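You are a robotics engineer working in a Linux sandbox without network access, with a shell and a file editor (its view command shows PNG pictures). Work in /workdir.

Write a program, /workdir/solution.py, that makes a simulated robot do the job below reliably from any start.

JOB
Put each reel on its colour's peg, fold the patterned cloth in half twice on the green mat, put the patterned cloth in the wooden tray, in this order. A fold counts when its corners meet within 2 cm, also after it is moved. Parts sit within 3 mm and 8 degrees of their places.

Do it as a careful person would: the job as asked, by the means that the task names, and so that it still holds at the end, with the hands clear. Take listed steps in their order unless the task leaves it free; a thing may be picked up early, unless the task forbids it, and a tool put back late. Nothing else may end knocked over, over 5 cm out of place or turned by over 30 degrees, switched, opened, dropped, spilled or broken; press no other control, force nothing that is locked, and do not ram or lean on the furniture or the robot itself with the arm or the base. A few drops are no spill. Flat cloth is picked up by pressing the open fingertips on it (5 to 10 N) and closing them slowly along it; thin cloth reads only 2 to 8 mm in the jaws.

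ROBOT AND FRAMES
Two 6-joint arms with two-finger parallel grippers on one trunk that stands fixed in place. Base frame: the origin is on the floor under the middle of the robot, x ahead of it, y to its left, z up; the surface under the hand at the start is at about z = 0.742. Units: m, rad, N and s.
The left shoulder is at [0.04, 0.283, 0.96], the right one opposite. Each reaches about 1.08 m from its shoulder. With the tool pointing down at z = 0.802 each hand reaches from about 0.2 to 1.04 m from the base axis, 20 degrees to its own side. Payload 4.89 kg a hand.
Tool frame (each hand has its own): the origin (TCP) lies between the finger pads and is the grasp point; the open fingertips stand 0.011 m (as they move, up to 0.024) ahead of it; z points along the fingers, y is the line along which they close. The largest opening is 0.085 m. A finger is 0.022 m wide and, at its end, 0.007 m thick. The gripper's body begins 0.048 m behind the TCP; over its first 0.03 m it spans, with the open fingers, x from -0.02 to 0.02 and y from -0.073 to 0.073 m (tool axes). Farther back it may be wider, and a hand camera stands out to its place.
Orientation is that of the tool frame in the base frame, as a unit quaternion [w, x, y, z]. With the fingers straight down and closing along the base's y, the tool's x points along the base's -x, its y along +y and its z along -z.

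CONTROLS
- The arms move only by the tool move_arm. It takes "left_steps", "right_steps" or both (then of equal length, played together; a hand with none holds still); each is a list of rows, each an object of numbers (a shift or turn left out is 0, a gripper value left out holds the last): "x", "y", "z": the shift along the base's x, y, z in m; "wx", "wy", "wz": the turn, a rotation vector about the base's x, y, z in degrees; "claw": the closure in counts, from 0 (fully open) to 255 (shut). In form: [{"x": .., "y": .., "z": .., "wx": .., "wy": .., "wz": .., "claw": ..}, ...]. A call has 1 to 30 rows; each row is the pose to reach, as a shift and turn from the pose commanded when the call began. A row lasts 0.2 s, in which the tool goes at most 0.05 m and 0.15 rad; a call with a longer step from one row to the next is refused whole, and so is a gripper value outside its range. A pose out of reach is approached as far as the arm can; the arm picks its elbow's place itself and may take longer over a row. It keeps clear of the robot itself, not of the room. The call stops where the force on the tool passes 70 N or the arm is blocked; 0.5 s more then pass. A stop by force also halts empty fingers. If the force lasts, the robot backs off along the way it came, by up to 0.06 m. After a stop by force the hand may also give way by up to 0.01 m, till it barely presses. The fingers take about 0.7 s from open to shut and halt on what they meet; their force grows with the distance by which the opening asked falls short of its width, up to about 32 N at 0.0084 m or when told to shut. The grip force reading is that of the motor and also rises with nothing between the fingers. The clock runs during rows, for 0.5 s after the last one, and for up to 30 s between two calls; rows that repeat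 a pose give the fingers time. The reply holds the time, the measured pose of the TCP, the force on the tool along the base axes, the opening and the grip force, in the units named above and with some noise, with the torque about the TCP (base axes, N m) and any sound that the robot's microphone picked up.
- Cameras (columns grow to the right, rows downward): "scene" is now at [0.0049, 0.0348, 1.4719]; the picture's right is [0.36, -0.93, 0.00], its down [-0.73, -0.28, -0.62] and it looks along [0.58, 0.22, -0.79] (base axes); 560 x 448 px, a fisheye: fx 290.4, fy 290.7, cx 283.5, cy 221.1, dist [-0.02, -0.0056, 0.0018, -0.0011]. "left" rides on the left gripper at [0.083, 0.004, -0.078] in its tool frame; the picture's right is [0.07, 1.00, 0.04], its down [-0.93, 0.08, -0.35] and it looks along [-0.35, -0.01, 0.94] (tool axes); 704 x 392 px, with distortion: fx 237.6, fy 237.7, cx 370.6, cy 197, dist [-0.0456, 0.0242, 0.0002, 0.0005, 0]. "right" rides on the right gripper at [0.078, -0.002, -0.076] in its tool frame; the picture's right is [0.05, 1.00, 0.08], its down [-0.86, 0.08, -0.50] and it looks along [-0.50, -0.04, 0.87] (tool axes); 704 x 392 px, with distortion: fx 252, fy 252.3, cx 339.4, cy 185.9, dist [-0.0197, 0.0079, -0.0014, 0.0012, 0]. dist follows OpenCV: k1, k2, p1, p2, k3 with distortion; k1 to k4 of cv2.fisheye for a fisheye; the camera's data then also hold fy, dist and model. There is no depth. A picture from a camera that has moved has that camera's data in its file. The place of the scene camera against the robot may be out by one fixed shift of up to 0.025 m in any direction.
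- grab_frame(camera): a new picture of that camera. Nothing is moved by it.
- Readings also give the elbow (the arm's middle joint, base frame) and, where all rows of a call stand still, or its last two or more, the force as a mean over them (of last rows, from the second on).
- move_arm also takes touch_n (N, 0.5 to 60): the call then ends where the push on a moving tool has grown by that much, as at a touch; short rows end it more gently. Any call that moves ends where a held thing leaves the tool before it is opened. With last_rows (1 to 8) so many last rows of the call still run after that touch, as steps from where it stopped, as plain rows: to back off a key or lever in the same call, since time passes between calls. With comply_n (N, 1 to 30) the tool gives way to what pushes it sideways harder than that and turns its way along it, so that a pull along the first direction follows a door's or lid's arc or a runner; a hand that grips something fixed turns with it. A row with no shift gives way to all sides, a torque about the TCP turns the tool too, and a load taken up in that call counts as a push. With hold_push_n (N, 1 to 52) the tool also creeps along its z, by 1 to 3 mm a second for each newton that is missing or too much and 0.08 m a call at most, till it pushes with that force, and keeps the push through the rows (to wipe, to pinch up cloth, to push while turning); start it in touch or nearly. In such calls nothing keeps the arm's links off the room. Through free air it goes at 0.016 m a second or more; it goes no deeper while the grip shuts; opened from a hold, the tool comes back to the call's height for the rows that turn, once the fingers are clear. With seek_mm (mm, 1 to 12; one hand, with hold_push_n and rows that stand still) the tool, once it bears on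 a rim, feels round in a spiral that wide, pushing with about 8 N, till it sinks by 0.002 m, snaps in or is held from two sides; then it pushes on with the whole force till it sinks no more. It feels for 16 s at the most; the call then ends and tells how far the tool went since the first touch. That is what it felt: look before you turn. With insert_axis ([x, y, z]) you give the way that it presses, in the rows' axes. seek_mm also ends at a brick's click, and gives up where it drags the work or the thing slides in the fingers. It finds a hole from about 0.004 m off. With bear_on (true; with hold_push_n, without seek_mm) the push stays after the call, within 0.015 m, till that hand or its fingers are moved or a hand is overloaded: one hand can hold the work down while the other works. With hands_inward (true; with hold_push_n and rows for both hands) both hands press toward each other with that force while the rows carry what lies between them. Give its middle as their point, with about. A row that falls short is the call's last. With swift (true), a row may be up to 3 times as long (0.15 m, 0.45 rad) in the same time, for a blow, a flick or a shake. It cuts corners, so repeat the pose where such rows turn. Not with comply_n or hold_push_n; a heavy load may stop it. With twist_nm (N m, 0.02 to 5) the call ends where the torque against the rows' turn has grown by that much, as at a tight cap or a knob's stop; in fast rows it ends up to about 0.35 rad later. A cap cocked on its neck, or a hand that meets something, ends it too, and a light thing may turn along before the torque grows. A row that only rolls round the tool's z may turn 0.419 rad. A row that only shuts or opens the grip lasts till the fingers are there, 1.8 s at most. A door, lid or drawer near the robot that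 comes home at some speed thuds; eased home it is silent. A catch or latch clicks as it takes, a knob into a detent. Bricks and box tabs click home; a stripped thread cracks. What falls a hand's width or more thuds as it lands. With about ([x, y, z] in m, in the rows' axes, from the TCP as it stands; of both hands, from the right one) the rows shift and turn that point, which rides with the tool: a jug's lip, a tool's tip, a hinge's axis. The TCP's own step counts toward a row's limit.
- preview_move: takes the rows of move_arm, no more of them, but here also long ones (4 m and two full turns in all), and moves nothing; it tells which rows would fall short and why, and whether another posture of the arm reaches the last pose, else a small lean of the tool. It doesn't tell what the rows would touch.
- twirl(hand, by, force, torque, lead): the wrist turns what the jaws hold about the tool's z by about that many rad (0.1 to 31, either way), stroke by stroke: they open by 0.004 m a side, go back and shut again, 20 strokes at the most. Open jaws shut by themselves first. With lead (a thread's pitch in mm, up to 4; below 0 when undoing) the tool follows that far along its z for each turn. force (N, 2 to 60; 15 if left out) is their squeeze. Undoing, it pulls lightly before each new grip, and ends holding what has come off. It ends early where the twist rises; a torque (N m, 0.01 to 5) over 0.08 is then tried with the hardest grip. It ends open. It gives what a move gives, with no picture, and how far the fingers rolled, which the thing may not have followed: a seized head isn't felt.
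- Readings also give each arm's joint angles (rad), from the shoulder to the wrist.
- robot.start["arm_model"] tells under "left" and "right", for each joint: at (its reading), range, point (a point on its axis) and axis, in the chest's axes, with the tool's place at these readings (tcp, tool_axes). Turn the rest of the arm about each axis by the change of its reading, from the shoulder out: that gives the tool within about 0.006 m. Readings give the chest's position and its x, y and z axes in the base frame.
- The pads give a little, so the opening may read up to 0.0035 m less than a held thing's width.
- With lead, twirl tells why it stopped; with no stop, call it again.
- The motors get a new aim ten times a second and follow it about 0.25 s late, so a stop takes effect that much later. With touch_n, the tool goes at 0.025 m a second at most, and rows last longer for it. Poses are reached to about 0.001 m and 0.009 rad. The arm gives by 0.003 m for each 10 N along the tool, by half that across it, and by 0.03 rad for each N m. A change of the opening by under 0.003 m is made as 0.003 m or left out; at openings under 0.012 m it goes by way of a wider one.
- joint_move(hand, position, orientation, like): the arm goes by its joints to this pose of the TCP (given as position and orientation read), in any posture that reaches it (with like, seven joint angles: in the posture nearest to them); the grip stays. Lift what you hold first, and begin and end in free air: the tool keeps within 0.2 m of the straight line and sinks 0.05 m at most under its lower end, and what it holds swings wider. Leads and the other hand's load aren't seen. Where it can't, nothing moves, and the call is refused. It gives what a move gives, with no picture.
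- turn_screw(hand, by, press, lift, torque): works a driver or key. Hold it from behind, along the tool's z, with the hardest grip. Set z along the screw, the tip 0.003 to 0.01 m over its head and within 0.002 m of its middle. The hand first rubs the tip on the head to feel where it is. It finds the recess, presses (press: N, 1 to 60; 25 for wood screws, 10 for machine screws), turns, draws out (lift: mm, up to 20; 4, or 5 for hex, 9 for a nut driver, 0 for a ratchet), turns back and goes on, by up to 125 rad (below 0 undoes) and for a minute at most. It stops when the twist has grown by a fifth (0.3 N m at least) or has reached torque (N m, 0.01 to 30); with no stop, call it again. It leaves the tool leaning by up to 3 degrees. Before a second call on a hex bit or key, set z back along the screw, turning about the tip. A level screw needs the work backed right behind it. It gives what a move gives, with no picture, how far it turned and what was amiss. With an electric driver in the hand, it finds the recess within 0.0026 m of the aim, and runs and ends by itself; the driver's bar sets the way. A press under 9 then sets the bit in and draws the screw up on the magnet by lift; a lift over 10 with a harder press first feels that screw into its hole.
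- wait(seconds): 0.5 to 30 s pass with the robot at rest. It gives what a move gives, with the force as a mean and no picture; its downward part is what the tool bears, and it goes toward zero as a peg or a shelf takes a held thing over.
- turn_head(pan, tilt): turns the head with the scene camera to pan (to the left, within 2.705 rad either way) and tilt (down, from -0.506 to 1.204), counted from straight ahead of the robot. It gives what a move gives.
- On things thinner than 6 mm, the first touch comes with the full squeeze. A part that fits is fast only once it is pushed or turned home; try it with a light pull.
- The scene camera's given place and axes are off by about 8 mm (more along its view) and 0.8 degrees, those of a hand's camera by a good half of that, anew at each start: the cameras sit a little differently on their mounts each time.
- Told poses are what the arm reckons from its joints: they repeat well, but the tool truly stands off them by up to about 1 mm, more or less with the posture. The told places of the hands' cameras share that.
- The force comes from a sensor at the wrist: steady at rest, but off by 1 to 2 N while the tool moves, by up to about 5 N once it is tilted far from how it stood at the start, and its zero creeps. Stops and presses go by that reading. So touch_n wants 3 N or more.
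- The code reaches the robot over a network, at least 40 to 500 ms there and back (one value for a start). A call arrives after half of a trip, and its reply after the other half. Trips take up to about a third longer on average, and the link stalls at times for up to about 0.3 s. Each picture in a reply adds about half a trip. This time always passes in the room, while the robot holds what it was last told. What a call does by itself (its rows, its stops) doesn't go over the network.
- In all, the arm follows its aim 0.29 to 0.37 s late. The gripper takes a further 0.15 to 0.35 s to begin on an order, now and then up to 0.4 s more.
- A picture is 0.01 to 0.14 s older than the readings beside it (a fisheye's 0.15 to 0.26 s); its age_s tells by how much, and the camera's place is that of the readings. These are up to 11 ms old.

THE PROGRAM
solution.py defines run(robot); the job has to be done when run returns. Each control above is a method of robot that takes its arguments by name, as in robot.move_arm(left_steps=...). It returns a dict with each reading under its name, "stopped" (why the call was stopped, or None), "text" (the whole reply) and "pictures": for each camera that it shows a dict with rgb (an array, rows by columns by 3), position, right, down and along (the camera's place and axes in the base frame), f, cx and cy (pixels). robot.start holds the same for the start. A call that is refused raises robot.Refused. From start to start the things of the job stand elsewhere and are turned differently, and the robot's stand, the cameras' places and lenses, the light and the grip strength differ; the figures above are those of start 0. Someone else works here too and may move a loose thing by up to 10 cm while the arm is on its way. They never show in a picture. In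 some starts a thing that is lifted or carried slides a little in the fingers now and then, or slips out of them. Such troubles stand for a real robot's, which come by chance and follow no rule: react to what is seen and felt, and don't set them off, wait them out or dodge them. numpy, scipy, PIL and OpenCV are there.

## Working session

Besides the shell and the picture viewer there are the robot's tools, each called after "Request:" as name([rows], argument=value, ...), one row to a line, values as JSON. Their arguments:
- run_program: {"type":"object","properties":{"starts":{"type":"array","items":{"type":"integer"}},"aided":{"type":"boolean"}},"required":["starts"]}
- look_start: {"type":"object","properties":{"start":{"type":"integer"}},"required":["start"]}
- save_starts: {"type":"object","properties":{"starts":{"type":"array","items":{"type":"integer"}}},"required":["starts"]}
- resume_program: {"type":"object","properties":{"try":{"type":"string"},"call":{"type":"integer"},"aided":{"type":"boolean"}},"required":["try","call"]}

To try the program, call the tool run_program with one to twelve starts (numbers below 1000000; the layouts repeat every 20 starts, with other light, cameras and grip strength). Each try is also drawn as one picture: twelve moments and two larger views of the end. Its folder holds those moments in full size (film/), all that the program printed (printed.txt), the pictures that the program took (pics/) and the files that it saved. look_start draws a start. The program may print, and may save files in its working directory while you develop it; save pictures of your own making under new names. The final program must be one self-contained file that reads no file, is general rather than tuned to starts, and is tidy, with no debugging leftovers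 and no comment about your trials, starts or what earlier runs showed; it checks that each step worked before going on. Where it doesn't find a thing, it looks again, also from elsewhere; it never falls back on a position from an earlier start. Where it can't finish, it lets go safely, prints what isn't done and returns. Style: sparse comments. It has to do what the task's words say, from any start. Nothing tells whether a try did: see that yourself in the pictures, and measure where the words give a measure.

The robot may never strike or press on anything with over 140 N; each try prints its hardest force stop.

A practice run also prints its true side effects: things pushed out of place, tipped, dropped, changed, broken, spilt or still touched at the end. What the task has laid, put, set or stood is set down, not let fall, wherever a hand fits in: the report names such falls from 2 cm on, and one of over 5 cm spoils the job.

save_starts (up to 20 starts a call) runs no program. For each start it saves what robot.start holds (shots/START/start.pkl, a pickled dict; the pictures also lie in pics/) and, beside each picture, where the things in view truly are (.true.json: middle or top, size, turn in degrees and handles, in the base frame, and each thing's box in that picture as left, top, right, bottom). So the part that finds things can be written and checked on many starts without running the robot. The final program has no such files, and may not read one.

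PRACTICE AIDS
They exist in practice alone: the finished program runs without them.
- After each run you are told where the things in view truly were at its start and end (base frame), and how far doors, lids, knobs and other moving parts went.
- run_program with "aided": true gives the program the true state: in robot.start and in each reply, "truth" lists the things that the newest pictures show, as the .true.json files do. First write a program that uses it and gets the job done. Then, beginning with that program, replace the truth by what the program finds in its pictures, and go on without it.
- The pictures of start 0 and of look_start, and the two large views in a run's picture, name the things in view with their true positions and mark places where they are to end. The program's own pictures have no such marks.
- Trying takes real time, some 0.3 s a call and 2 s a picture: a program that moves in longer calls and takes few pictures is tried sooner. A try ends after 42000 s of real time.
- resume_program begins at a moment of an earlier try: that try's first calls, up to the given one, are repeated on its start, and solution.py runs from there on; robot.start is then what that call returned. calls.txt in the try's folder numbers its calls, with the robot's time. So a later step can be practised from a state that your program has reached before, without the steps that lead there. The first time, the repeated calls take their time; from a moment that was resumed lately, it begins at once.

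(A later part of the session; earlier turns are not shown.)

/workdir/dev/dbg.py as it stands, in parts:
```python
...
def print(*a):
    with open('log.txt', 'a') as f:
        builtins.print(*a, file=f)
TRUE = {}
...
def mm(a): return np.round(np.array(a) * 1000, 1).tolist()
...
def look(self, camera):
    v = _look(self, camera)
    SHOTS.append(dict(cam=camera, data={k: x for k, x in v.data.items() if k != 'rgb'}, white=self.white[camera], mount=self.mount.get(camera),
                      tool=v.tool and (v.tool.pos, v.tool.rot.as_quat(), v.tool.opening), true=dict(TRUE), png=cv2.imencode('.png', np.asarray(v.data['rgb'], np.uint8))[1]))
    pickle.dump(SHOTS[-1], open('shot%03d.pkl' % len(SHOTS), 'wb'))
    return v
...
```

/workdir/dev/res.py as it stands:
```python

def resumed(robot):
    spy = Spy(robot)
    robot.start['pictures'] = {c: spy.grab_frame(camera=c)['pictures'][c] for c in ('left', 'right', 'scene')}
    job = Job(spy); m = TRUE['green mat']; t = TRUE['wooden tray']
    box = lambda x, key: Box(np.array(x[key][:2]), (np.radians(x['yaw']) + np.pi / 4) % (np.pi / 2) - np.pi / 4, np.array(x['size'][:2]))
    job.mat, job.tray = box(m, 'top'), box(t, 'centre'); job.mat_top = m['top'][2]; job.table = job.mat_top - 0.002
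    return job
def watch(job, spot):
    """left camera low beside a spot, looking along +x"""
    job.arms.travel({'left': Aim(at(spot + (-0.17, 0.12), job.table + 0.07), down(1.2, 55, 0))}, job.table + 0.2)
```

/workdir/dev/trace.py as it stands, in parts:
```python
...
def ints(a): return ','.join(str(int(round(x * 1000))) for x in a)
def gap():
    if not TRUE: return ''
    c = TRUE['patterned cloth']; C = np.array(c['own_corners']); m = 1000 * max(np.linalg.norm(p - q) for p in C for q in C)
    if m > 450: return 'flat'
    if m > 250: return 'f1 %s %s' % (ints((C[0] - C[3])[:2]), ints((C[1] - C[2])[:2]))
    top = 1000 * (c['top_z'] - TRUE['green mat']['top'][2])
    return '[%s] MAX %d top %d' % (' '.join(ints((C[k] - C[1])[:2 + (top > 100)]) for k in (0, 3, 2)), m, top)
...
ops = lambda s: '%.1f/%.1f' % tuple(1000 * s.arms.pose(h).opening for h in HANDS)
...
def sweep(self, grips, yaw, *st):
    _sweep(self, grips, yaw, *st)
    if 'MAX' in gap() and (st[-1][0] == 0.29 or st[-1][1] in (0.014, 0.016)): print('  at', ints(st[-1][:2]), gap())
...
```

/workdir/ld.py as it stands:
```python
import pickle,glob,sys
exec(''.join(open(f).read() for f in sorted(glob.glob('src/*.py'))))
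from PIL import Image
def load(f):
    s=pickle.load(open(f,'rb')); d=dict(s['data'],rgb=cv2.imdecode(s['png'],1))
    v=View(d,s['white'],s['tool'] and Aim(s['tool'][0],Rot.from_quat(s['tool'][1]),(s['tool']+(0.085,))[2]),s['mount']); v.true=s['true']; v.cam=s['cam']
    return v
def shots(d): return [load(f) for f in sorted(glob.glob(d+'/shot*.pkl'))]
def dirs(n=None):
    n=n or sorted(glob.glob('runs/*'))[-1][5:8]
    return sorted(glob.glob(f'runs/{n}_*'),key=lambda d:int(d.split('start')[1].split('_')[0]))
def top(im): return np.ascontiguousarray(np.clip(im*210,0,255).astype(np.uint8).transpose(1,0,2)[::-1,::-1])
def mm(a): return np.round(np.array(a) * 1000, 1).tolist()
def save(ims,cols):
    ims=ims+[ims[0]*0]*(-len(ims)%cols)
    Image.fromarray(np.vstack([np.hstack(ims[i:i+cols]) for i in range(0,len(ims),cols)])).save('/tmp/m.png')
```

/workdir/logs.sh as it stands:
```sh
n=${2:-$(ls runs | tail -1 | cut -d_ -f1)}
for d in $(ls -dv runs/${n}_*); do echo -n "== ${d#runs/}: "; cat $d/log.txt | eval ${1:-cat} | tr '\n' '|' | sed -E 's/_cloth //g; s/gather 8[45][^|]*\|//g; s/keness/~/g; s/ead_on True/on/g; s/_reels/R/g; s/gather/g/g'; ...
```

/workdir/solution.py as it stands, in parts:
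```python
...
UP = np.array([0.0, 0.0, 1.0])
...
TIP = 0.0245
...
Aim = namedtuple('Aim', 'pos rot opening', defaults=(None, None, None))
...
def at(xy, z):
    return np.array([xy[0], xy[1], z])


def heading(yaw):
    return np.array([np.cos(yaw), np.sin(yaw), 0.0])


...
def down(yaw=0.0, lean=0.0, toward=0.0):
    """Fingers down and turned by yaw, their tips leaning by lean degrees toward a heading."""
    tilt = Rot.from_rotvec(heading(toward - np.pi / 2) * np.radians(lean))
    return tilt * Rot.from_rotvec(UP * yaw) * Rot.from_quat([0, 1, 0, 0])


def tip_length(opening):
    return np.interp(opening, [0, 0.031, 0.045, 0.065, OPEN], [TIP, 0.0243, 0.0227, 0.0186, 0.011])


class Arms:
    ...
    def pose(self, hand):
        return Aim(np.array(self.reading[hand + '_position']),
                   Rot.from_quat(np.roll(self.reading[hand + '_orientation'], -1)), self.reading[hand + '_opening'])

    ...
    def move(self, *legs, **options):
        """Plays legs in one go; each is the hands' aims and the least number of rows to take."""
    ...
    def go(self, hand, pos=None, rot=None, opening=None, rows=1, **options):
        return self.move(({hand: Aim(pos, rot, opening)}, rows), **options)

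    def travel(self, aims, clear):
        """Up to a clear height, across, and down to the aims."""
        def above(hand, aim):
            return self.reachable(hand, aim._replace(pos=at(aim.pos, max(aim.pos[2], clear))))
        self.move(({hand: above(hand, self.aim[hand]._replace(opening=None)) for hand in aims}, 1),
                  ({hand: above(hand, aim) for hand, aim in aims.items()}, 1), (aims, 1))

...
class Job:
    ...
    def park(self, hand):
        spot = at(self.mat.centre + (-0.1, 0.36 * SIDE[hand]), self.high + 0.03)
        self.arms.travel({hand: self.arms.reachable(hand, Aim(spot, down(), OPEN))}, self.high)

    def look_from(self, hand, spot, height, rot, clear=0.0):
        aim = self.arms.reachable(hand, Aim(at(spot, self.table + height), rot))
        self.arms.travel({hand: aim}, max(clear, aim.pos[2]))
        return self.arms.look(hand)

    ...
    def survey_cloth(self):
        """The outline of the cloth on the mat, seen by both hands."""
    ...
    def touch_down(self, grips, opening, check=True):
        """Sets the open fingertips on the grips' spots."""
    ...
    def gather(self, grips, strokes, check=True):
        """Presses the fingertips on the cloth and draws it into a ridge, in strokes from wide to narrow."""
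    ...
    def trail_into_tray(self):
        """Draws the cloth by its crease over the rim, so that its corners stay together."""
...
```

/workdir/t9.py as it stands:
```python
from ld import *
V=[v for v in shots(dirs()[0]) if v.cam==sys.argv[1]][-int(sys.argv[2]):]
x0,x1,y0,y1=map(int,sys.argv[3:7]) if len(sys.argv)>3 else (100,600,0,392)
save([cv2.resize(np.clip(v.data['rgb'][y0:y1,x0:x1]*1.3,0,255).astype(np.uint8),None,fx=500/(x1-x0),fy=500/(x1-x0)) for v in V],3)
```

View /tmp/m.png

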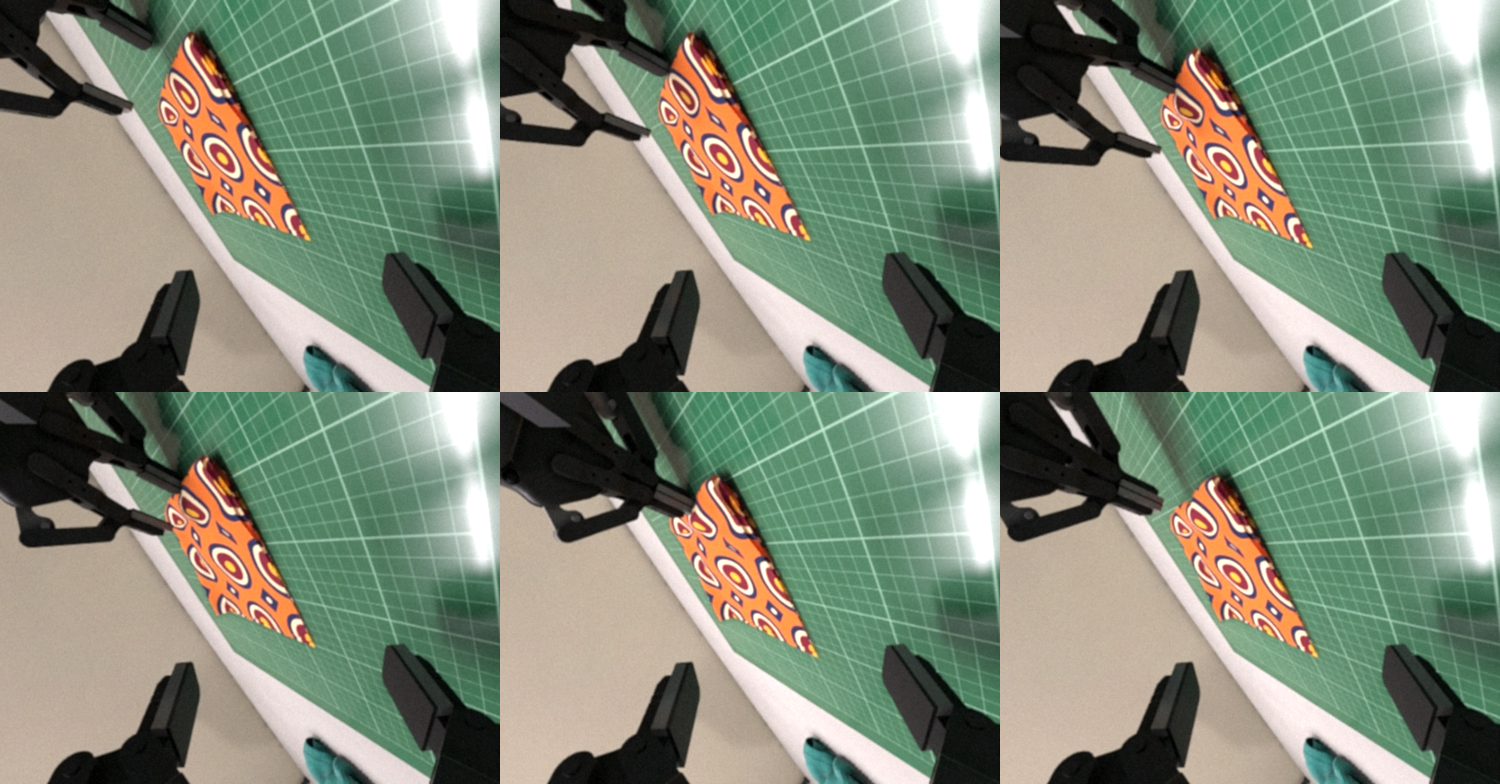

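```bash
cd /workdir && cat >> dev/res.py <<'E'
def watch(job, spot):
    job.arms.travel({'left': Aim(at(spot + (-0.19, 0.11), job.table + 0.07), down(-1.57, 55, 0))}, job.table + 0.2)
def straddle(job, edge, yaw, bite=0.045, push=3, cam=None):
    arms = job.arms; wide = bite + 0.012; rot = down(yaw - np.pi / 2)
    inner = at(edge, job.mat_top) + heading(yaw) * bite
    job.touch_down({'right': Aim(inner - heading(yaw) * wide / 2, rot)}, wide, False)
    if cam: arms.look(cam)
    start = arms.aim['right'].pos
    legs = [({'right': Aim(start + heading(yaw) * (wide - o) / 2, None, o)}, 1) for o in [wide] * 2 + list(np.linspace(wide, 0.012, 9)[1:]) + [0] * 5]
    arms.move(*legs, hold_push_n=push)
    if cam: arms.look(cam)
    print('pinch', ops(job), gap())
    grips = {'right': Aim(inner, rot)}
    job.sweep(grips, yaw, (0, 0.025, 20, 3), (-0.04, 0.055, 50, 5)); 
    if cam: arms.look(cam)
    print('up', ops(job), gap())
    return grips
E
cat > dev/g1.py <<'E'

def run(robot):
    job = resumed(robot); arms = job.arms
    cloth = job.survey_cloth()
    edge, yaw = cloth.middle['right'], cloth.yaw + np.pi / 2
    job.park('right'); job.park('left'); watch(job, edge)
    arms.travel({'right': Aim(at(edge, job.table + 0.12), down())}, job.table + 0.2)
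    straddle(job, edge, yaw, cam='left')
    tray = job.tray
    yaw, last = tray.yaw + np.pi / 2, 0.04 - cloth.width / 2
    end = {'right': Aim(at(tray.centre, job.table + 0.005), down(tray.yaw, 12, tray.yaw))}
    job.sweep(end, yaw, (tray.size[1] / 2 + 0.02, 0.055, 50, 8)); arms.look('right'); print(gap())
    job.sweep(end, yaw, (0, 0.05, 50, 10), (last, 0.045, 40, 8), (last, 0.016, 35, 5)); arms.look('right'); print(gap())
    job.sweep(end, yaw, (last, 0.022, 35, 3, 0.025), (last - 0.018, 0.04, 35, 3), (last - 0.045, 0.1, 35, 3))
    job.look_from('right', tray.centre + (0.03, 0), 0.15, down()); print(gap())
E
cat src/*.py dev/dbg.py dev/trace.py dev/res.py dev/g1.py > solution.py; sed -i "s/if v.cam==sys.argv\[1\]/if sys.argv[1] in (v.cam,'all')/" t9.py
```

```text
(no output)
```

Request:
resume_program(try="028_start1007", call=192, aided=true)

```text
start 1007: the program ran to its end; ended at 355 s after 32 calls; force stops 0; side effects: none; picture: runs/030_start1007/film.png
truly, at the start (base frame, m): blue thread reel middle [0.631, -0.308, 0.76], turned 126.0 degrees; yellow thread reel middle [0.63, -0.049, 0.76], turned 78.0 degrees; red thread reel middle [0.637, -0.209, 0.76], turned -101.0 degrees; patterned cloth middle [0.782, 0.22, 0.741], its own corners [[0.969, 0.049, 0.741], [0.956, 0.405, 0.741], [0.596, 0.393, 0.741], [0.61, 0.034, 0.741]], 100% lying open; green mat top [0.759, 0.205, 0.74], turned 90.0 degrees; order tray top [0.805, -0.187, 0.743], turned -86.0 degrees; wooden tray middle [0.805, -0.187, 0.753], turned -86.0 degrees; reel holder middle [0.56, -0.179, 0.76], turned -80.0 degrees
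truly, at the end (base frame, m): blue thread reel middle [0.55, -0.12, 0.772], turned 84.0 degrees; yellow thread reel middle [0.561, -0.179, 0.772], turned 36.0 degrees; red thread reel middle [0.571, -0.237, 0.772], turned -143.0 degrees; patterned cloth middle [0.812, -0.188, 0.747], its own corners [[0.729, -0.11, 0.745], [0.742, -0.094, 0.743], [0.736, -0.093, 0.744], [0.733, -0.104, 0.744]], 22% lying open; green mat top [0.759, 0.205, 0.74], turned 90.0 degrees; order tray top [0.805, -0.187, 0.743], turned -86.0 degrees; wooden tray middle [0.805, -0.187, 0.753], turned -86.0 degrees; spray bottle middle [1.122, -0.193, 0.873], turned -164.0 degrees; reel holder middle [0.561, -0.179, 0.76], turned -80.0 degrees
```

```bash
cd /workdir && bash logs.sh; python3 t9.py all 6
```

```text
== 030_start1007: 156,169,179,180 0.96 [-5,-8 -4,-4 -4,3] MAX 11 top 20|pinch 85.3/2.3 [-5,-8 -4,-5 -4,3] MAX 11 top 30|up 85.3/2.3 [-9,-17 -5,-8 -4,3] MAX 20 top 67|[-13,-15 -7,-7 -4,4] MAX 21 top 70|[-14,-16 -9,-10 -6,1] MAX 21 top 34|[-13,-16 -9,-10 -6,1] MAX 20 top 27|
```

View /tmp/m.png

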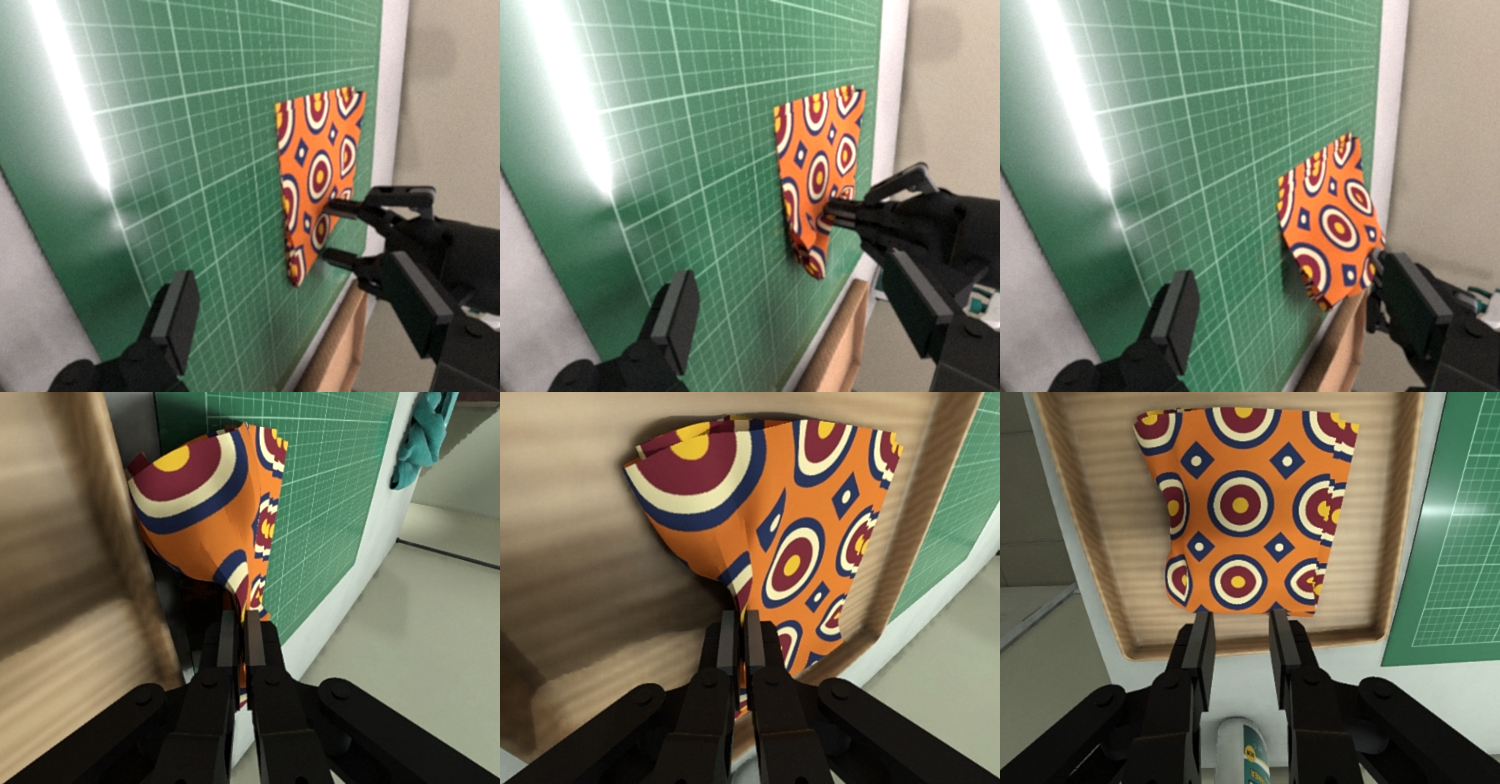

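```bash
cd /workdir && sed -i "s/straddle(job, edge, yaw, cam='left')/straddle(job, edge, yaw, 0.028, cam='right')/; s/; watch(job, edge)//" dev/g1.py; cat src/*.py dev/dbg.py dev/trace.py dev/res.py dev/g1.py > solution.py
```

```text
(no output)
```

Request:
resume_program(try="028_start1007", call=192, aided=true)

```text
start 1007: the program ran to its end; ended at 351 s after 31 calls; force stops 0; side effects: none; picture: runs/031_start1007/film.png
truly, at the start (base frame, m): blue thread reel middle [0.631, -0.308, 0.76], turned 126.0 degrees; yellow thread reel middle [0.63, -0.049, 0.76], turned 78.0 degrees; red thread reel middle [0.637, -0.209, 0.76], turned -101.0 degrees; patterned cloth middle [0.782, 0.22, 0.741], its own corners [[0.969, 0.049, 0.741], [0.956, 0.405, 0.741], [0.596, 0.393, 0.741], [0.61, 0.034, 0.741]], 100% lying open; green mat top [0.759, 0.205, 0.74], turned 90.0 degrees; order tray top [0.805, -0.187, 0.743], turned -86.0 degrees; wooden tray middle [0.805, -0.187, 0.753], turned -86.0 degrees; reel holder middle [0.56, -0.179, 0.76], turned -80.0 degrees
truly, at the end (base frame, m): blue thread reel middle [0.55, -0.12, 0.772], turned 84.0 degrees; yellow thread reel middle [0.561, -0.179, 0.772], turned 36.0 degrees; red thread reel middle [0.571, -0.237, 0.772], turned -143.0 degrees; patterned cloth middle [0.818, -0.176, 0.746], its own corners [[0.746, -0.087, 0.745], [0.754, -0.079, 0.743], [0.752, -0.073, 0.744], [0.751, -0.081, 0.744]], 23% lying open; green mat top [0.759, 0.205, 0.74], turned 90.0 degrees; order tray top [0.805, -0.187, 0.743], turned -86.0 degrees; wooden tray middle [0.805, -0.187, 0.753], turned -86.0 degrees; spray bottle middle [1.122, -0.193, 0.873], turned -164.0 degrees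; reel holder middle [0.561, -0.179, 0.76], turned -80.0 degrees; teal t-shirt middle [0.749, 0.669, 0.764], its own corners (two of the hem, then the upper outer ends) [[0.766, 0.661, 0.74], [0.732, 0.719, 0.74], [0.711, 0.756, 0.744], [0.814, 0.596, 0.739]], the middle of its top edge [0.748, 0.784, 0.74], 24% lying open
```

Request:
resume_program(try="028_start1011", call=209, aided=true)

```text
start 1011: the program ran to its end; ended at 449 s after 31 calls; force stops 0; side effects: none; picture: runs/032_start1011/film.png
truly, at the start (base frame, m): blue thread reel middle [0.537, -0.279, 0.761], turned 87.0 degrees; yellow thread reel middle [0.49, -0.426, 0.761], turned 171.0 degrees; red thread reel middle [0.517, -0.359, 0.761], turned -63.0 degrees; patterned cloth middle [0.656, 0.022, 0.743], its own corners [[0.828, -0.165, 0.742], [0.845, 0.191, 0.742], [0.485, 0.209, 0.742], [0.469, -0.15, 0.742]], 100% lying open; green mat top [0.664, 0.051, 0.742], turned 85.0 degrees; order tray top [0.7, -0.332, 0.745], turned -99.0 degrees; reel holder middle [0.437, -0.323, 0.761], turned -95.0 degrees; wooden tray middle [0.7, -0.332, 0.756], turned -99.0 degrees
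truly, at the end (base frame, m): blue thread reel middle [0.441, -0.265, 0.773], turned 141.0 degrees; yellow thread reel middle [0.436, -0.322, 0.773], turned -141.0 degrees; red thread reel middle [0.431, -0.381, 0.773], turned -15.0 degrees; patterned cloth middle [0.736, 0.03, 0.745], its own corners [[0.655, 0.111, 0.743], [0.663, 0.123, 0.742], [0.668, 0.134, 0.743], [0.668, 0.124, 0.743]], 25% lying open; green mat top [0.664, 0.051, 0.742], turned 85.0 degrees; order tray top [0.7, -0.332, 0.745], turned -99.0 degrees; wooden tray middle [0.7, -0.332, 0.756], turned -99.0 degrees; glue bottle middle [1.014, -0.38, 0.827], turned 54.0 degrees; reel holder middle [0.437, -0.323, 0.761], turned -95.0 degrees; teal t-shirt middle [0.693, 0.515, 0.766], its own corners (two of the hem, then the upper outer ends) [[0.71, 0.505, 0.741], [0.681, 0.566, 0.741], [0.663, 0.604, 0.745], [0.752, 0.436, 0.741]], the middle of its top edge [0.702, 0.629, 0.741], 24% lying open
```

```bash
cd /workdir && bash logs.sh cat 031; bash logs.sh; python3 t9.py all 6
```

```text
== 031_start1007: 156,169,180,182 0.96 [-5,-8 -4,-4 -4,3] MAX 11 top 20|pinch 85.3/1.6 [-5,-7 -4,-4 -4,3] MAX 10 top 29|up 85.3/1.6 [-5,-6 -4,-2 -4,4] MAX 10 top 60|[-6,-5 -4,-1 -3,5] MAX 10 top 66|[-7,-7 -3,-1 -2,6] MAX 13 top 29|[-8,-8 -3,-2 -2,6] MAX 15 top 22|
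== 032_start1011: 175,174,183,178 0.95 [1,-2 6,2 5,10] MAX 12 top 33|pinch 85.3/1.3 [1,-1 6,2 5,11] MAX 12 top 31|up 85.3/0.0 [-8,-12 5,1 5,11] MAX 26 top 27|[-8,-12 5,1 5,11] MAX 26 top 27|[-8,-12 5,1 5,11] MAX 26 top 27|[-8,-12 5,1 5,11] MAX 26 top 27|
```

View /tmp/m.png

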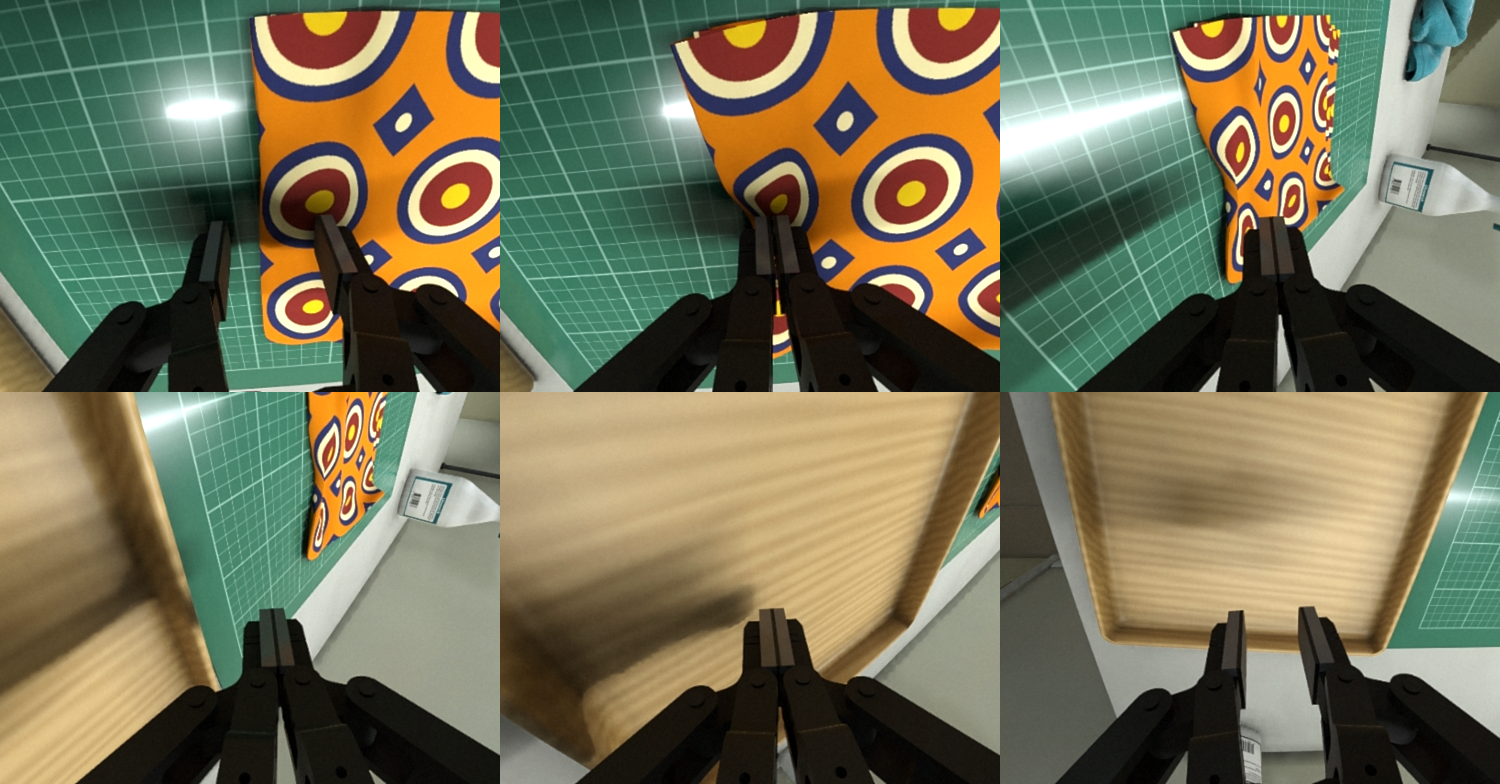

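```bash
cd /workdir && cat > dev/g2.py <<'E'

def run(robot):
    job = resumed(robot); arms = job.arms
    cloth = job.survey_cloth()
    edge, yaw = cloth.middle['right'], cloth.yaw + np.pi / 2
    job.park('left')
    grips = {'right': Aim(at(edge, job.mat_top) + heading(yaw) * 0.014, down(cloth.yaw - np.pi / 2))}
    arms.travel({'right': Aim(at(edge, job.table + 0.2), down())}, job.table + 0.2)
    job.gather(grips, [(0.045, 0)], check=False); arms.look('right'); print(gap())
    job.sweep(grips, yaw, (0, 0.025, 10, 3), (-0.04, 0.055, 35, 5)); arms.look('right'); print(ops(job), gap())
    tray = job.tray
    yaw, last = tray.yaw + np.pi / 2, 0.014 - cloth.width / 2
    end = {'right': Aim(at(tray.centre, job.table + 0.005), down(tray.yaw - np.pi / 2))}
    job.sweep(end, yaw, (tray.size[1] / 2 + 0.02, 0.06, 35, 8)); arms.look('right'); print(gap())
    job.sweep(end, yaw, (0, 0.055, 35, 10), (last, 0.045, 20, 8), (last, 0.006, 0, 5)); arms.look('right'); print(gap())
    arms.move(*[({'right': Aim(opening=o)}, 1) for o in (None, None, None, 0.015, 0.025, 0.035, 0.045, 0.045)], hold_push_n=3); arms.look('right'); print(gap())
    job.look_from('right', tray.centre + (0.03, 0), 0.15, down()); print(gap())
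E
cat src/*.py dev/dbg.py dev/trace.py dev/res.py dev/g2.py > solution.py
```

```text
(no output)
```

Request:
resume_program(try="028_start1007", call=192, aided=true)

```text
start 1007: the program ran to its end; ended at 354 s after 30 calls; force stops 0; side effects: none; picture: runs/033_start1007/film.png
truly, at the start (base frame, m): blue thread reel middle [0.631, -0.308, 0.76], turned 126.0 degrees; yellow thread reel middle [0.63, -0.049, 0.76], turned 78.0 degrees; red thread reel middle [0.637, -0.209, 0.76], turned -101.0 degrees; patterned cloth middle [0.782, 0.22, 0.741], its own corners [[0.969, 0.049, 0.741], [0.956, 0.405, 0.741], [0.596, 0.393, 0.741], [0.61, 0.034, 0.741]], 100% lying open; green mat top [0.759, 0.205, 0.74], turned 90.0 degrees; order tray top [0.805, -0.187, 0.743], turned -86.0 degrees; wooden tray middle [0.805, -0.187, 0.753], turned -86.0 degrees; reel holder middle [0.56, -0.179, 0.76], turned -80.0 degrees
truly, at the end (base frame, m): blue thread reel middle [0.55, -0.12, 0.772], turned 84.0 degrees; yellow thread reel middle [0.561, -0.179, 0.772], turned 36.0 degrees; red thread reel middle [0.571, -0.237, 0.772], turned -143.0 degrees; patterned cloth middle [0.81, -0.196, 0.751], its own corners [[0.726, -0.132, 0.744], [0.727, -0.115, 0.743], [0.726, -0.111, 0.744], [0.74, -0.129, 0.744]], 19% lying open; green mat top [0.759, 0.205, 0.74], turned 90.0 degrees; order tray top [0.805, -0.187, 0.743], turned -86.0 degrees; wooden tray middle [0.805, -0.187, 0.753], turned -86.0 degrees; spray bottle middle [1.122, -0.193, 0.873], turned -164.0 degrees; reel holder middle [0.561, -0.179, 0.76], turned -80.0 degrees; teal t-shirt middle [0.749, 0.669, 0.764], its own corners (two of the hem, then the upper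 outer ends) [[0.766, 0.661, 0.74], [0.732, 0.719, 0.74], [0.711, 0.756, 0.744], [0.814, 0.596, 0.739]], the middle of its top edge [0.748, 0.784, 0.74], 24% lying open
```

Request:
resume_program(try="028_start1011", call=209, aided=true)

```text
start 1011: the program ran to its end; ended at 464 s after 30 calls; force stops 0; side effects: none; picture: runs/034_start1011/film.png
truly, at the start (base frame, m): blue thread reel middle [0.537, -0.279, 0.761], turned 87.0 degrees; yellow thread reel middle [0.49, -0.426, 0.761], turned 171.0 degrees; red thread reel middle [0.517, -0.359, 0.761], turned -63.0 degrees; patterned cloth middle [0.656, 0.022, 0.743], its own corners [[0.828, -0.165, 0.742], [0.845, 0.191, 0.742], [0.485, 0.209, 0.742], [0.469, -0.15, 0.742]], 100% lying open; green mat top [0.664, 0.051, 0.742], turned 85.0 degrees; order tray top [0.7, -0.332, 0.745], turned -99.0 degrees; reel holder middle [0.437, -0.323, 0.761], turned -95.0 degrees; wooden tray middle [0.7, -0.332, 0.756], turned -99.0 degrees
truly, at the end (base frame, m): blue thread reel middle [0.441, -0.265, 0.773], turned 141.0 degrees; yellow thread reel middle [0.436, -0.322, 0.773], turned -141.0 degrees; red thread reel middle [0.431, -0.381, 0.773], turned -15.0 degrees; patterned cloth middle [0.697, -0.345, 0.75], its own corners [[0.623, -0.263, 0.747], [0.629, -0.253, 0.745], [0.63, -0.244, 0.746], [0.628, -0.265, 0.746]], 22% lying open; green mat top [0.664, 0.051, 0.742], turned 85.0 degrees; order tray top [0.7, -0.332, 0.745], turned -99.0 degrees; wooden tray middle [0.7, -0.332, 0.756], turned -99.0 degrees; glue bottle middle [1.014, -0.38, 0.827], turned 54.0 degrees; reel holder middle [0.437, -0.323, 0.761], turned -95.0 degrees; teal t-shirt middle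 [0.693, 0.515, 0.766], its own corners (two of the hem, then the upper outer ends) [[0.71, 0.505, 0.741], [0.681, 0.566, 0.741], [0.663, 0.604, 0.745], [0.752, 0.436, 0.741]], the middle of its top edge [0.702, 0.629, 0.741], 24% lying open
```

```bash
cd /workdir && bash logs.sh cat 033; bash logs.sh; python3 t9.py all 6
```

```text
== 033_start1007: 156,169,179,180 0.96 [-5,-8 -4,-4 -4,3] MAX 11 top 20|[-8,-9 -5,-5 -5,2] MAX 13 top 28|85.3/1.6 [17,-22 19,-18 -4,0] MAX 30 top 79|[19,-23 23,-19 -4,0] MAX 33 top 86|[-3,-16 12,-16 -2,3] MAX 23 top 41|[-3,-17 12,-15 -1,3] MAX 22 top 36|[-1,-17 13,-14 -1,4] MAX 22 top 37|
== 034_start1011: 176,174,183,178 0.95 [1,-2 6,2 5,10] MAX 12 top 33|[0,-2 4,1 4,11] MAX 13 top 33|85.3/1.7 [20,-11 23,-13 2,11] MAX 31 top 79|[22,-12 24,-14 2,11] MAX 33 top 87|[-4,-10 0,-13 1,8] MAX 21 top 34|[-5,-10 -1,-13 0,8] MAX 21 top 28|[-6,-10 -1,-12 1,9] MAX 21 top 27|
```

View /tmp/m.png

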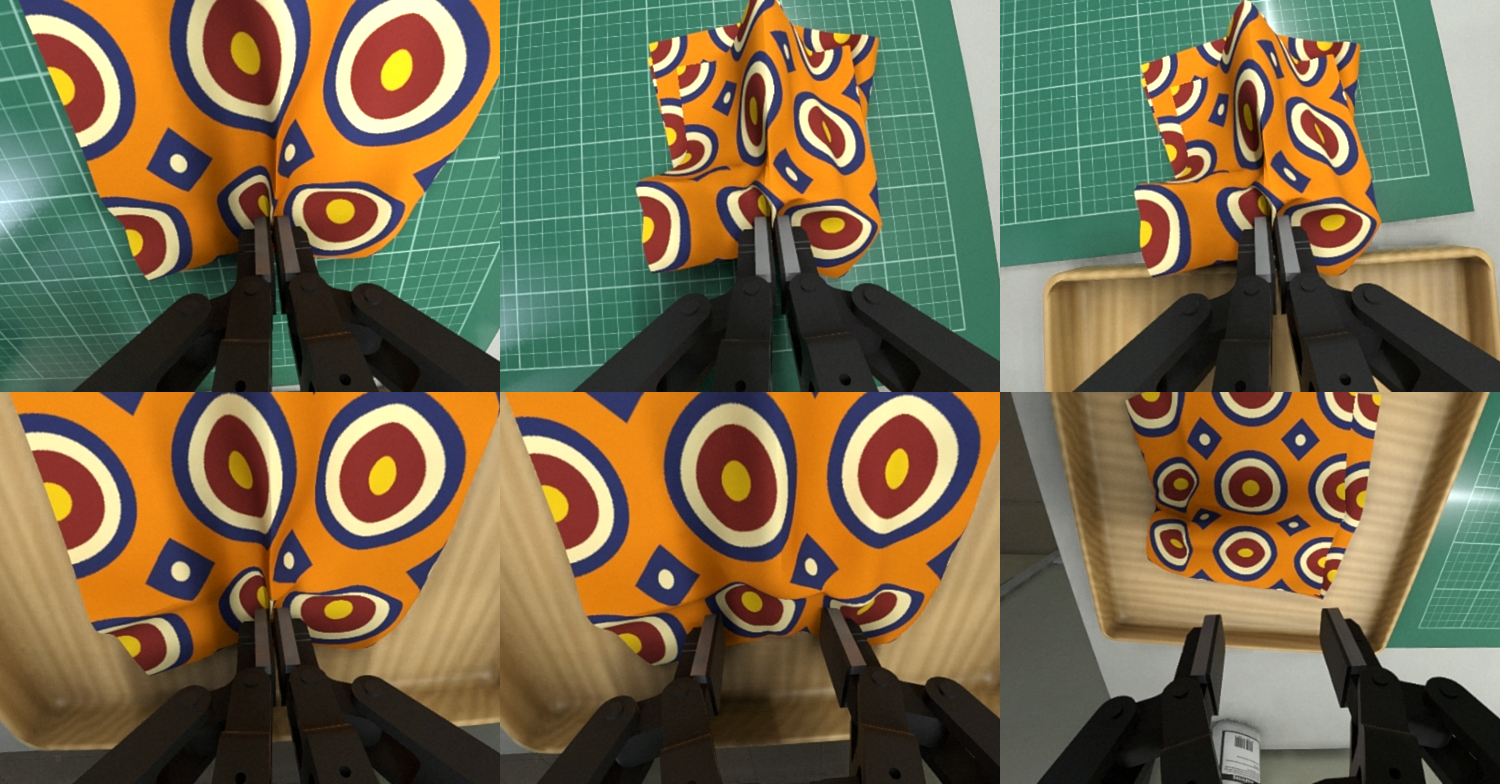

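```bash
cd /workdir && cat > dev/g2.py <<'E'

def run(robot):
    job = resumed(robot); arms = job.arms
    cloth = job.survey_cloth()
    edge, yaw = cloth.middle['right'], cloth.yaw + np.pi / 2
    job.park('left')
    grips = {'right': Aim(at(edge, job.mat_top) + heading(yaw) * 0.012, down(cloth.yaw + np.pi / 2))}
    job.gather(grips, [(0.06, 0.025)], check=False); arms.look('right'); print(gap())
    job.survey_tray = lambda: None
    sweep = job.sweep
    def sw(*a):
        sweep(*a); arms.look('right'); print(ops(job), gap())
    job.sweep = sw
    try: job.trail_into_tray()
    except Trouble as t: print(t)
E
cat src/*.py dev/dbg.py dev/trace.py dev/res.py dev/g2.py > solution.py
```

```text
(no output)
```

Request:
resume_program(try="028_start1007", call=192, aided=true)

```text
start 1007: the program ran to its end; ended at 351 s after 30 calls; force stops 0; side effects: none; picture: runs/035_start1007/film.png
truly, at the start (base frame, m): blue thread reel middle [0.631, -0.308, 0.76], turned 126.0 degrees; yellow thread reel middle [0.63, -0.049, 0.76], turned 78.0 degrees; red thread reel middle [0.637, -0.209, 0.76], turned -101.0 degrees; patterned cloth middle [0.782, 0.22, 0.741], its own corners [[0.969, 0.049, 0.741], [0.956, 0.405, 0.741], [0.596, 0.393, 0.741], [0.61, 0.034, 0.741]], 100% lying open; green mat top [0.759, 0.205, 0.74], turned 90.0 degrees; order tray top [0.805, -0.187, 0.743], turned -86.0 degrees; wooden tray middle [0.805, -0.187, 0.753], turned -86.0 degrees; reel holder middle [0.56, -0.179, 0.76], turned -80.0 degrees
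truly, at the end (base frame, m): blue thread reel middle [0.55, -0.12, 0.772], turned 84.0 degrees; yellow thread reel middle [0.561, -0.179, 0.772], turned 36.0 degrees; red thread reel middle [0.571, -0.237, 0.772], turned -143.0 degrees; patterned cloth middle [0.786, 0.225, 0.744], its own corners [[0.707, 0.305, 0.742], [0.713, 0.314, 0.741], [0.709, 0.318, 0.741], [0.709, 0.31, 0.742]], 22% lying open; green mat top [0.759, 0.205, 0.74], turned 90.0 degrees; order tray top [0.805, -0.187, 0.743], turned -86.0 degrees; wooden tray middle [0.805, -0.187, 0.753], turned -86.0 degrees; reel holder middle [0.561, -0.179, 0.76], turned -80.0 degrees; teal t-shirt middle [0.749, 0.669, 0.764], its own corners (two of the hem, then the upper outer ends) [[0.766, 0.661, 0.74], [0.732, 0.719, 0.74], [0.711, 0.756, 0.744], [0.814, 0.596, 0.739]], the middle of its top edge [0.748, 0.784, 0.74], 24% lying open; spray bottle middle [1.122, -0.193, 0.873], turned -164.0 degrees
```

Request:
resume_program(try="028_start1011", call=209, aided=true)

```text
start 1011: the program ran to its end; ended at 467 s after 39 calls; force stops 0; side effects: none; picture: runs/036_start1011/film.png
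truly, at the start (base frame, m): blue thread reel middle [0.537, -0.279, 0.761], turned 87.0 degrees; yellow thread reel middle [0.49, -0.426, 0.761], turned 171.0 degrees; red thread reel middle [0.517, -0.359, 0.761], turned -63.0 degrees; patterned cloth middle [0.656, 0.022, 0.743], its own corners [[0.828, -0.165, 0.742], [0.845, 0.191, 0.742], [0.485, 0.209, 0.742], [0.469, -0.15, 0.742]], 100% lying open; green mat top [0.664, 0.051, 0.742], turned 85.0 degrees; order tray top [0.7, -0.332, 0.745], turned -99.0 degrees; reel holder middle [0.437, -0.323, 0.761], turned -95.0 degrees; wooden tray middle [0.7, -0.332, 0.756], turned -99.0 degrees
truly, at the end (base frame, m): blue thread reel middle [0.441, -0.265, 0.773], turned 141.0 degrees; yellow thread reel middle [0.436, -0.322, 0.773], turned -141.0 degrees; red thread reel middle [0.431, -0.381, 0.773], turned -15.0 degrees; patterned cloth middle [0.71, -0.317, 0.756], its own corners [[0.647, -0.239, 0.745], [0.682, -0.22, 0.745], [0.687, -0.199, 0.746], [0.679, -0.212, 0.746]], 20% lying open; green mat top [0.664, 0.051, 0.742], turned 85.0 degrees; order tray top [0.7, -0.332, 0.745], turned -99.0 degrees; wooden tray middle [0.7, -0.332, 0.756], turned -99.0 degrees; reel holder middle [0.437, -0.323, 0.761], turned -95.0 degrees; teal t-shirt middle [0.693, 0.515, 0.766], its own corners (two of the hem, then the upper outer ends) [[0.71, 0.505, 0.741], [0.681, 0.566, 0.741], [0.663, 0.604, 0.745], [0.752, 0.436, 0.741]], the middle of its top edge [0.702, 0.629, 0.741], 24% lying open; glue bottle middle [1.014, -0.38, 0.827], turned 54.0 degrees
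```

```bash
cd /workdir && bash logs.sh cat 035; bash logs.sh
```

```text
== 035_start1007: 156,169,179,180 0.96 [-5,-8 -4,-4 -4,3] MAX 11 top 20|[-6,-10 -4,-5 -5,3] MAX 13 top 24|151,172,183,155 0.94 [-6,-10 -4,-5 -5,3] MAX 13 top 24|85.3/50.4 [-6,-10 -4,-5 -5,3] MAX 13 top 24|85.3/0.0 [-6,-9 -4,-5 -4,3] MAX 12 top 21|85.3/0.0 [-6,-9 -4,-4 -4,4] MAX 13 top 21|the fingers do not hold the cloth|
== 036_start1011: 176,174,183,178 0.95 [1,-2 6,2 5,10] MAX 12 top 33|[0,-1 5,2 5,10] MAX 12 top 31|177,176,183,150 0.95 [0,-1 5,2 5,10] MAX 12 top 31|85.3/50.0 [0,-1 5,2 5,10] MAX 12 top 31|85.3/1.7 [-6,-6 5,0 6,11] MAX 20 top 30|85.3/1.7 [-5,-2 4,4 6,14] MAX 19 top 56|scoop 85.3/1.7|85.3/1.7 [-8,-9 4,6 6,16] MAX 28 top 59|85.3/1.7 [-36,-20 -4,8 5,20] MAX 57 top 44|85.3/25.6 [-35,-19 -3,8 5,21] MAX 56 top 41|
```

```bash
cd /workdir && cat > t7.py <<'E'
from ld import *
ims=[]
for d in ('035_start1007','036_start1011'):
    V=shots('runs/'+d)
    ims+=[np.clip(V[k].data['rgb'][60:392,150:550]*1.3,0,255).astype(np.uint8) for k in (2,5,6,7)]
save(ims,4)
E
python3 t7.py
```

```text
(no output)
```

View /tmp/m.png

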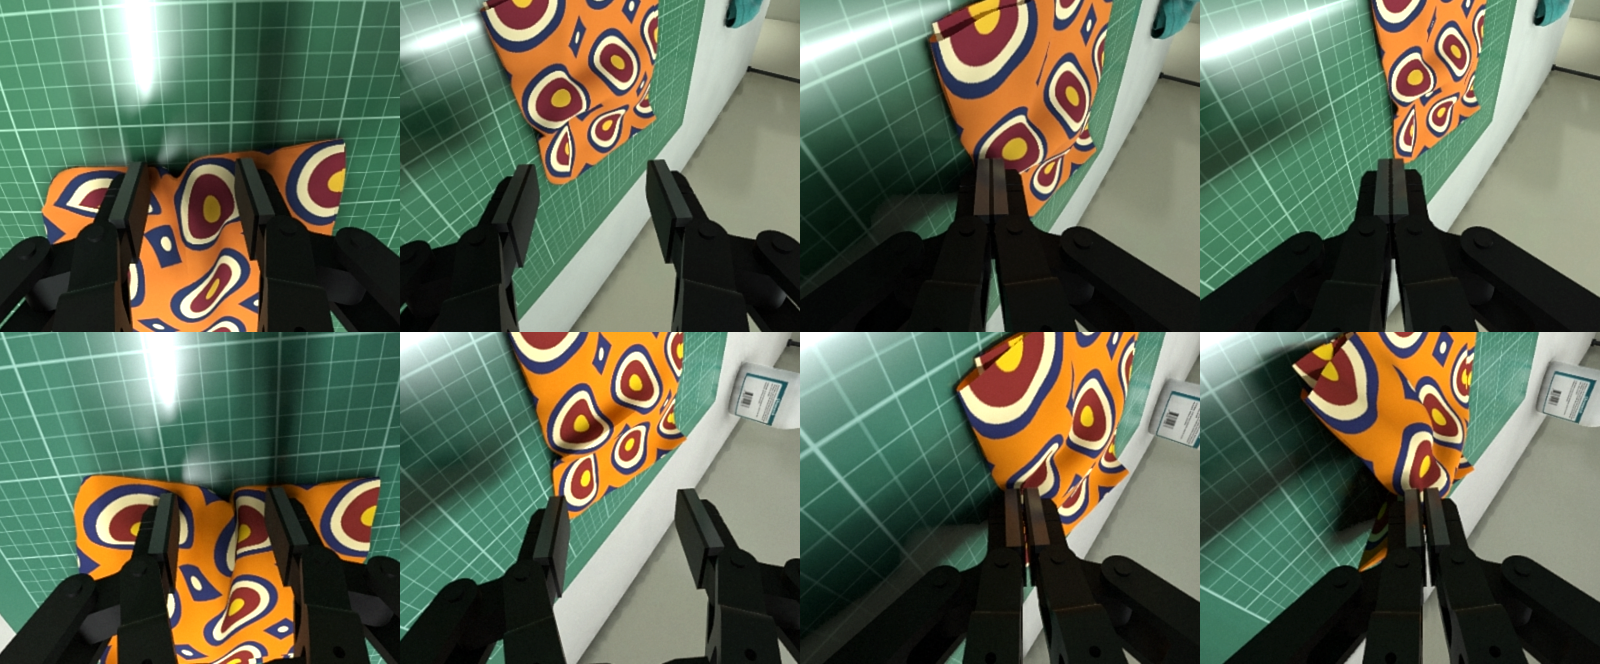

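```bash
cd /workdir && cat >> dev/res.py <<'E'
def low_scoop(job, edge, yaw, lean):
    arms = job.arms
    grips = {'right': Aim(at(edge, job.mat_top), down(yaw - np.pi / 2))}
    sin, cos = np.sin(np.radians(lean)), np.cos(np.radians(lean))
    def tip(ahead, height, opening, rows):
        short = TIP - tip_length(opening)
        return (ahead + opening / 2 * cos + short * sin, height + (opening / 2 + 0.009) * sin - short * cos, lean, rows, opening)
    job.sweep(grips, yaw, (-0.02, 0.2, lean, 1, 0.05), tip(-0.02, 0.01, 0.05, 3))
    z = arms.aim['right'].pos[2]; arms.go('right', arms.aim['right'].pos - UP * 0.02, touch_n=3); h = arms.pose('right').pos[2] - z + 0.01
    print('touch', mm(h), arms.reading['right_wrist_force'])
    for st in (tip(-0.02, h, 0.05, 1), tip(0.021, h, 0.05, 4)):
        job.sweep(grips, yaw, st); arms.look('right'); print(arms.reading['right_wrist_force'], ints(TRUE['patterned cloth']['own_corners'][1]))
    job.sweep(grips, yaw, tip(-0.02, 0.02, 0.05, 3))
def trail(job, cloth, inset=0.04):
    tray, arms = job.tray, job.arms
    yaw, last = tray.yaw + np.pi / 2, inset - cloth.width / 2
    end = {'right': Aim(at(tray.centre, job.table + 0.005), down(tray.yaw, 12, tray.yaw))}
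    job.sweep(end, yaw, (tray.size[1] / 2 + 0.02, 0.055, 50, 8)); arms.look('right')
    job.sweep(end, yaw, (0, 0.05, 50, 10), (last, 0.045, 40, 8), (last, 0.016, 35, 5)); arms.look('right'); print(gap())
    job.sweep(end, yaw, (last, 0.022, 35, 3, 0.025), (last - 0.018, 0.04, 35, 3), (last - 0.045, 0.1, 35, 3))
    job.look_from('right', tray.centre + (0.03, 0), 0.15, down()); print(gap())
E
cat > dev/g2.py <<'E'

def run(robot):
    job = resumed(robot); arms = job.arms
    cloth = job.survey_cloth(); job.park('left')
    low_scoop(job, cloth.middle['right'], cloth.yaw + np.pi / 2, 38)
    cloth = job.survey_cloth(); job.park('left')
    straddle(job, cloth.middle['right'], cloth.yaw + np.pi / 2, 0.057, 8, cam='right'); trail(job, cloth, 0.05)
E
cat src/*.py dev/dbg.py dev/trace.py dev/res.py dev/g2.py > solution.py
```

```text
(no output)
```

Request:
resume_program(try="028_start1007", call=192, aided=true)

```text
start 1007: the program crashed; ended at 347 s after 29 calls; force stops 0; side effects: wax print is still touched; picture: runs/037_start1007/film.png
truly, at the start (base frame, m): blue thread reel middle [0.631, -0.308, 0.76], turned 126.0 degrees; yellow thread reel middle [0.63, -0.049, 0.76], turned 78.0 degrees; red thread reel middle [0.637, -0.209, 0.76], turned -101.0 degrees; patterned cloth middle [0.782, 0.22, 0.741], its own corners [[0.969, 0.049, 0.741], [0.956, 0.405, 0.741], [0.596, 0.393, 0.741], [0.61, 0.034, 0.741]], 100% lying open; green mat top [0.759, 0.205, 0.74], turned 90.0 degrees; order tray top [0.805, -0.187, 0.743], turned -86.0 degrees; wooden tray middle [0.805, -0.187, 0.753], turned -86.0 degrees; reel holder middle [0.56, -0.179, 0.76], turned -80.0 degrees
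truly, at the end (base frame, m): blue thread reel middle [0.55, -0.12, 0.772], turned 84.0 degrees; yellow thread reel middle [0.561, -0.179, 0.772], turned 36.0 degrees; red thread reel middle [0.571, -0.237, 0.772], turned -143.0 degrees; patterned cloth middle [0.777, 0.201, 0.745], its own corners [[0.69, 0.275, 0.742], [0.695, 0.282, 0.741], [0.691, 0.286, 0.741], [0.691, 0.278, 0.742]], 21% lying open; green mat top [0.759, 0.205, 0.74], turned 90.0 degrees; order tray top [0.805, -0.187, 0.743], turned -86.0 degrees; teal t-shirt middle [0.749, 0.669, 0.764], its own corners (two of the hem, then the upper outer ends) [[0.766, 0.661, 0.74], [0.732, 0.719, 0.74], [0.711, 0.756, 0.744], [0.814, 0.596, 0.739]], the middle of its top edge [0.748, 0.784, 0.74], 24% lying open; wooden tray middle [0.805, -0.187, 0.753], turned -86.0 degrees; reel holder middle [0.561, -0.179, 0.76], turned -80.0 degrees
Traceback (most recent call last):
  File "solution.py", line 1061, in run
    straddle(job, cloth.middle['right'], cloth.yaw + np.pi / 2, 0.057, 8, cam='right'); trail(job, cloth, 0.05)
    ~~~~~~~~^^^^^^^^^^^^^^^^^^^^^^^^^^^^^^^^^^^^^^^^^^^^^^^^^^^^^^^^^^^^^^^^^^^^^^^^^^
  File "solution.py", line 1026, in straddle
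    arms.move(*legs, hold_push_n=push)
    ~~~~~~~~~^^^^^^^^^^^^^^^^^^^^^^^^^
  File "solution.py", line 109, in move
    raise Trouble('a pose is out of reach')
<run_path>.Trouble: a pose is out of reach
```

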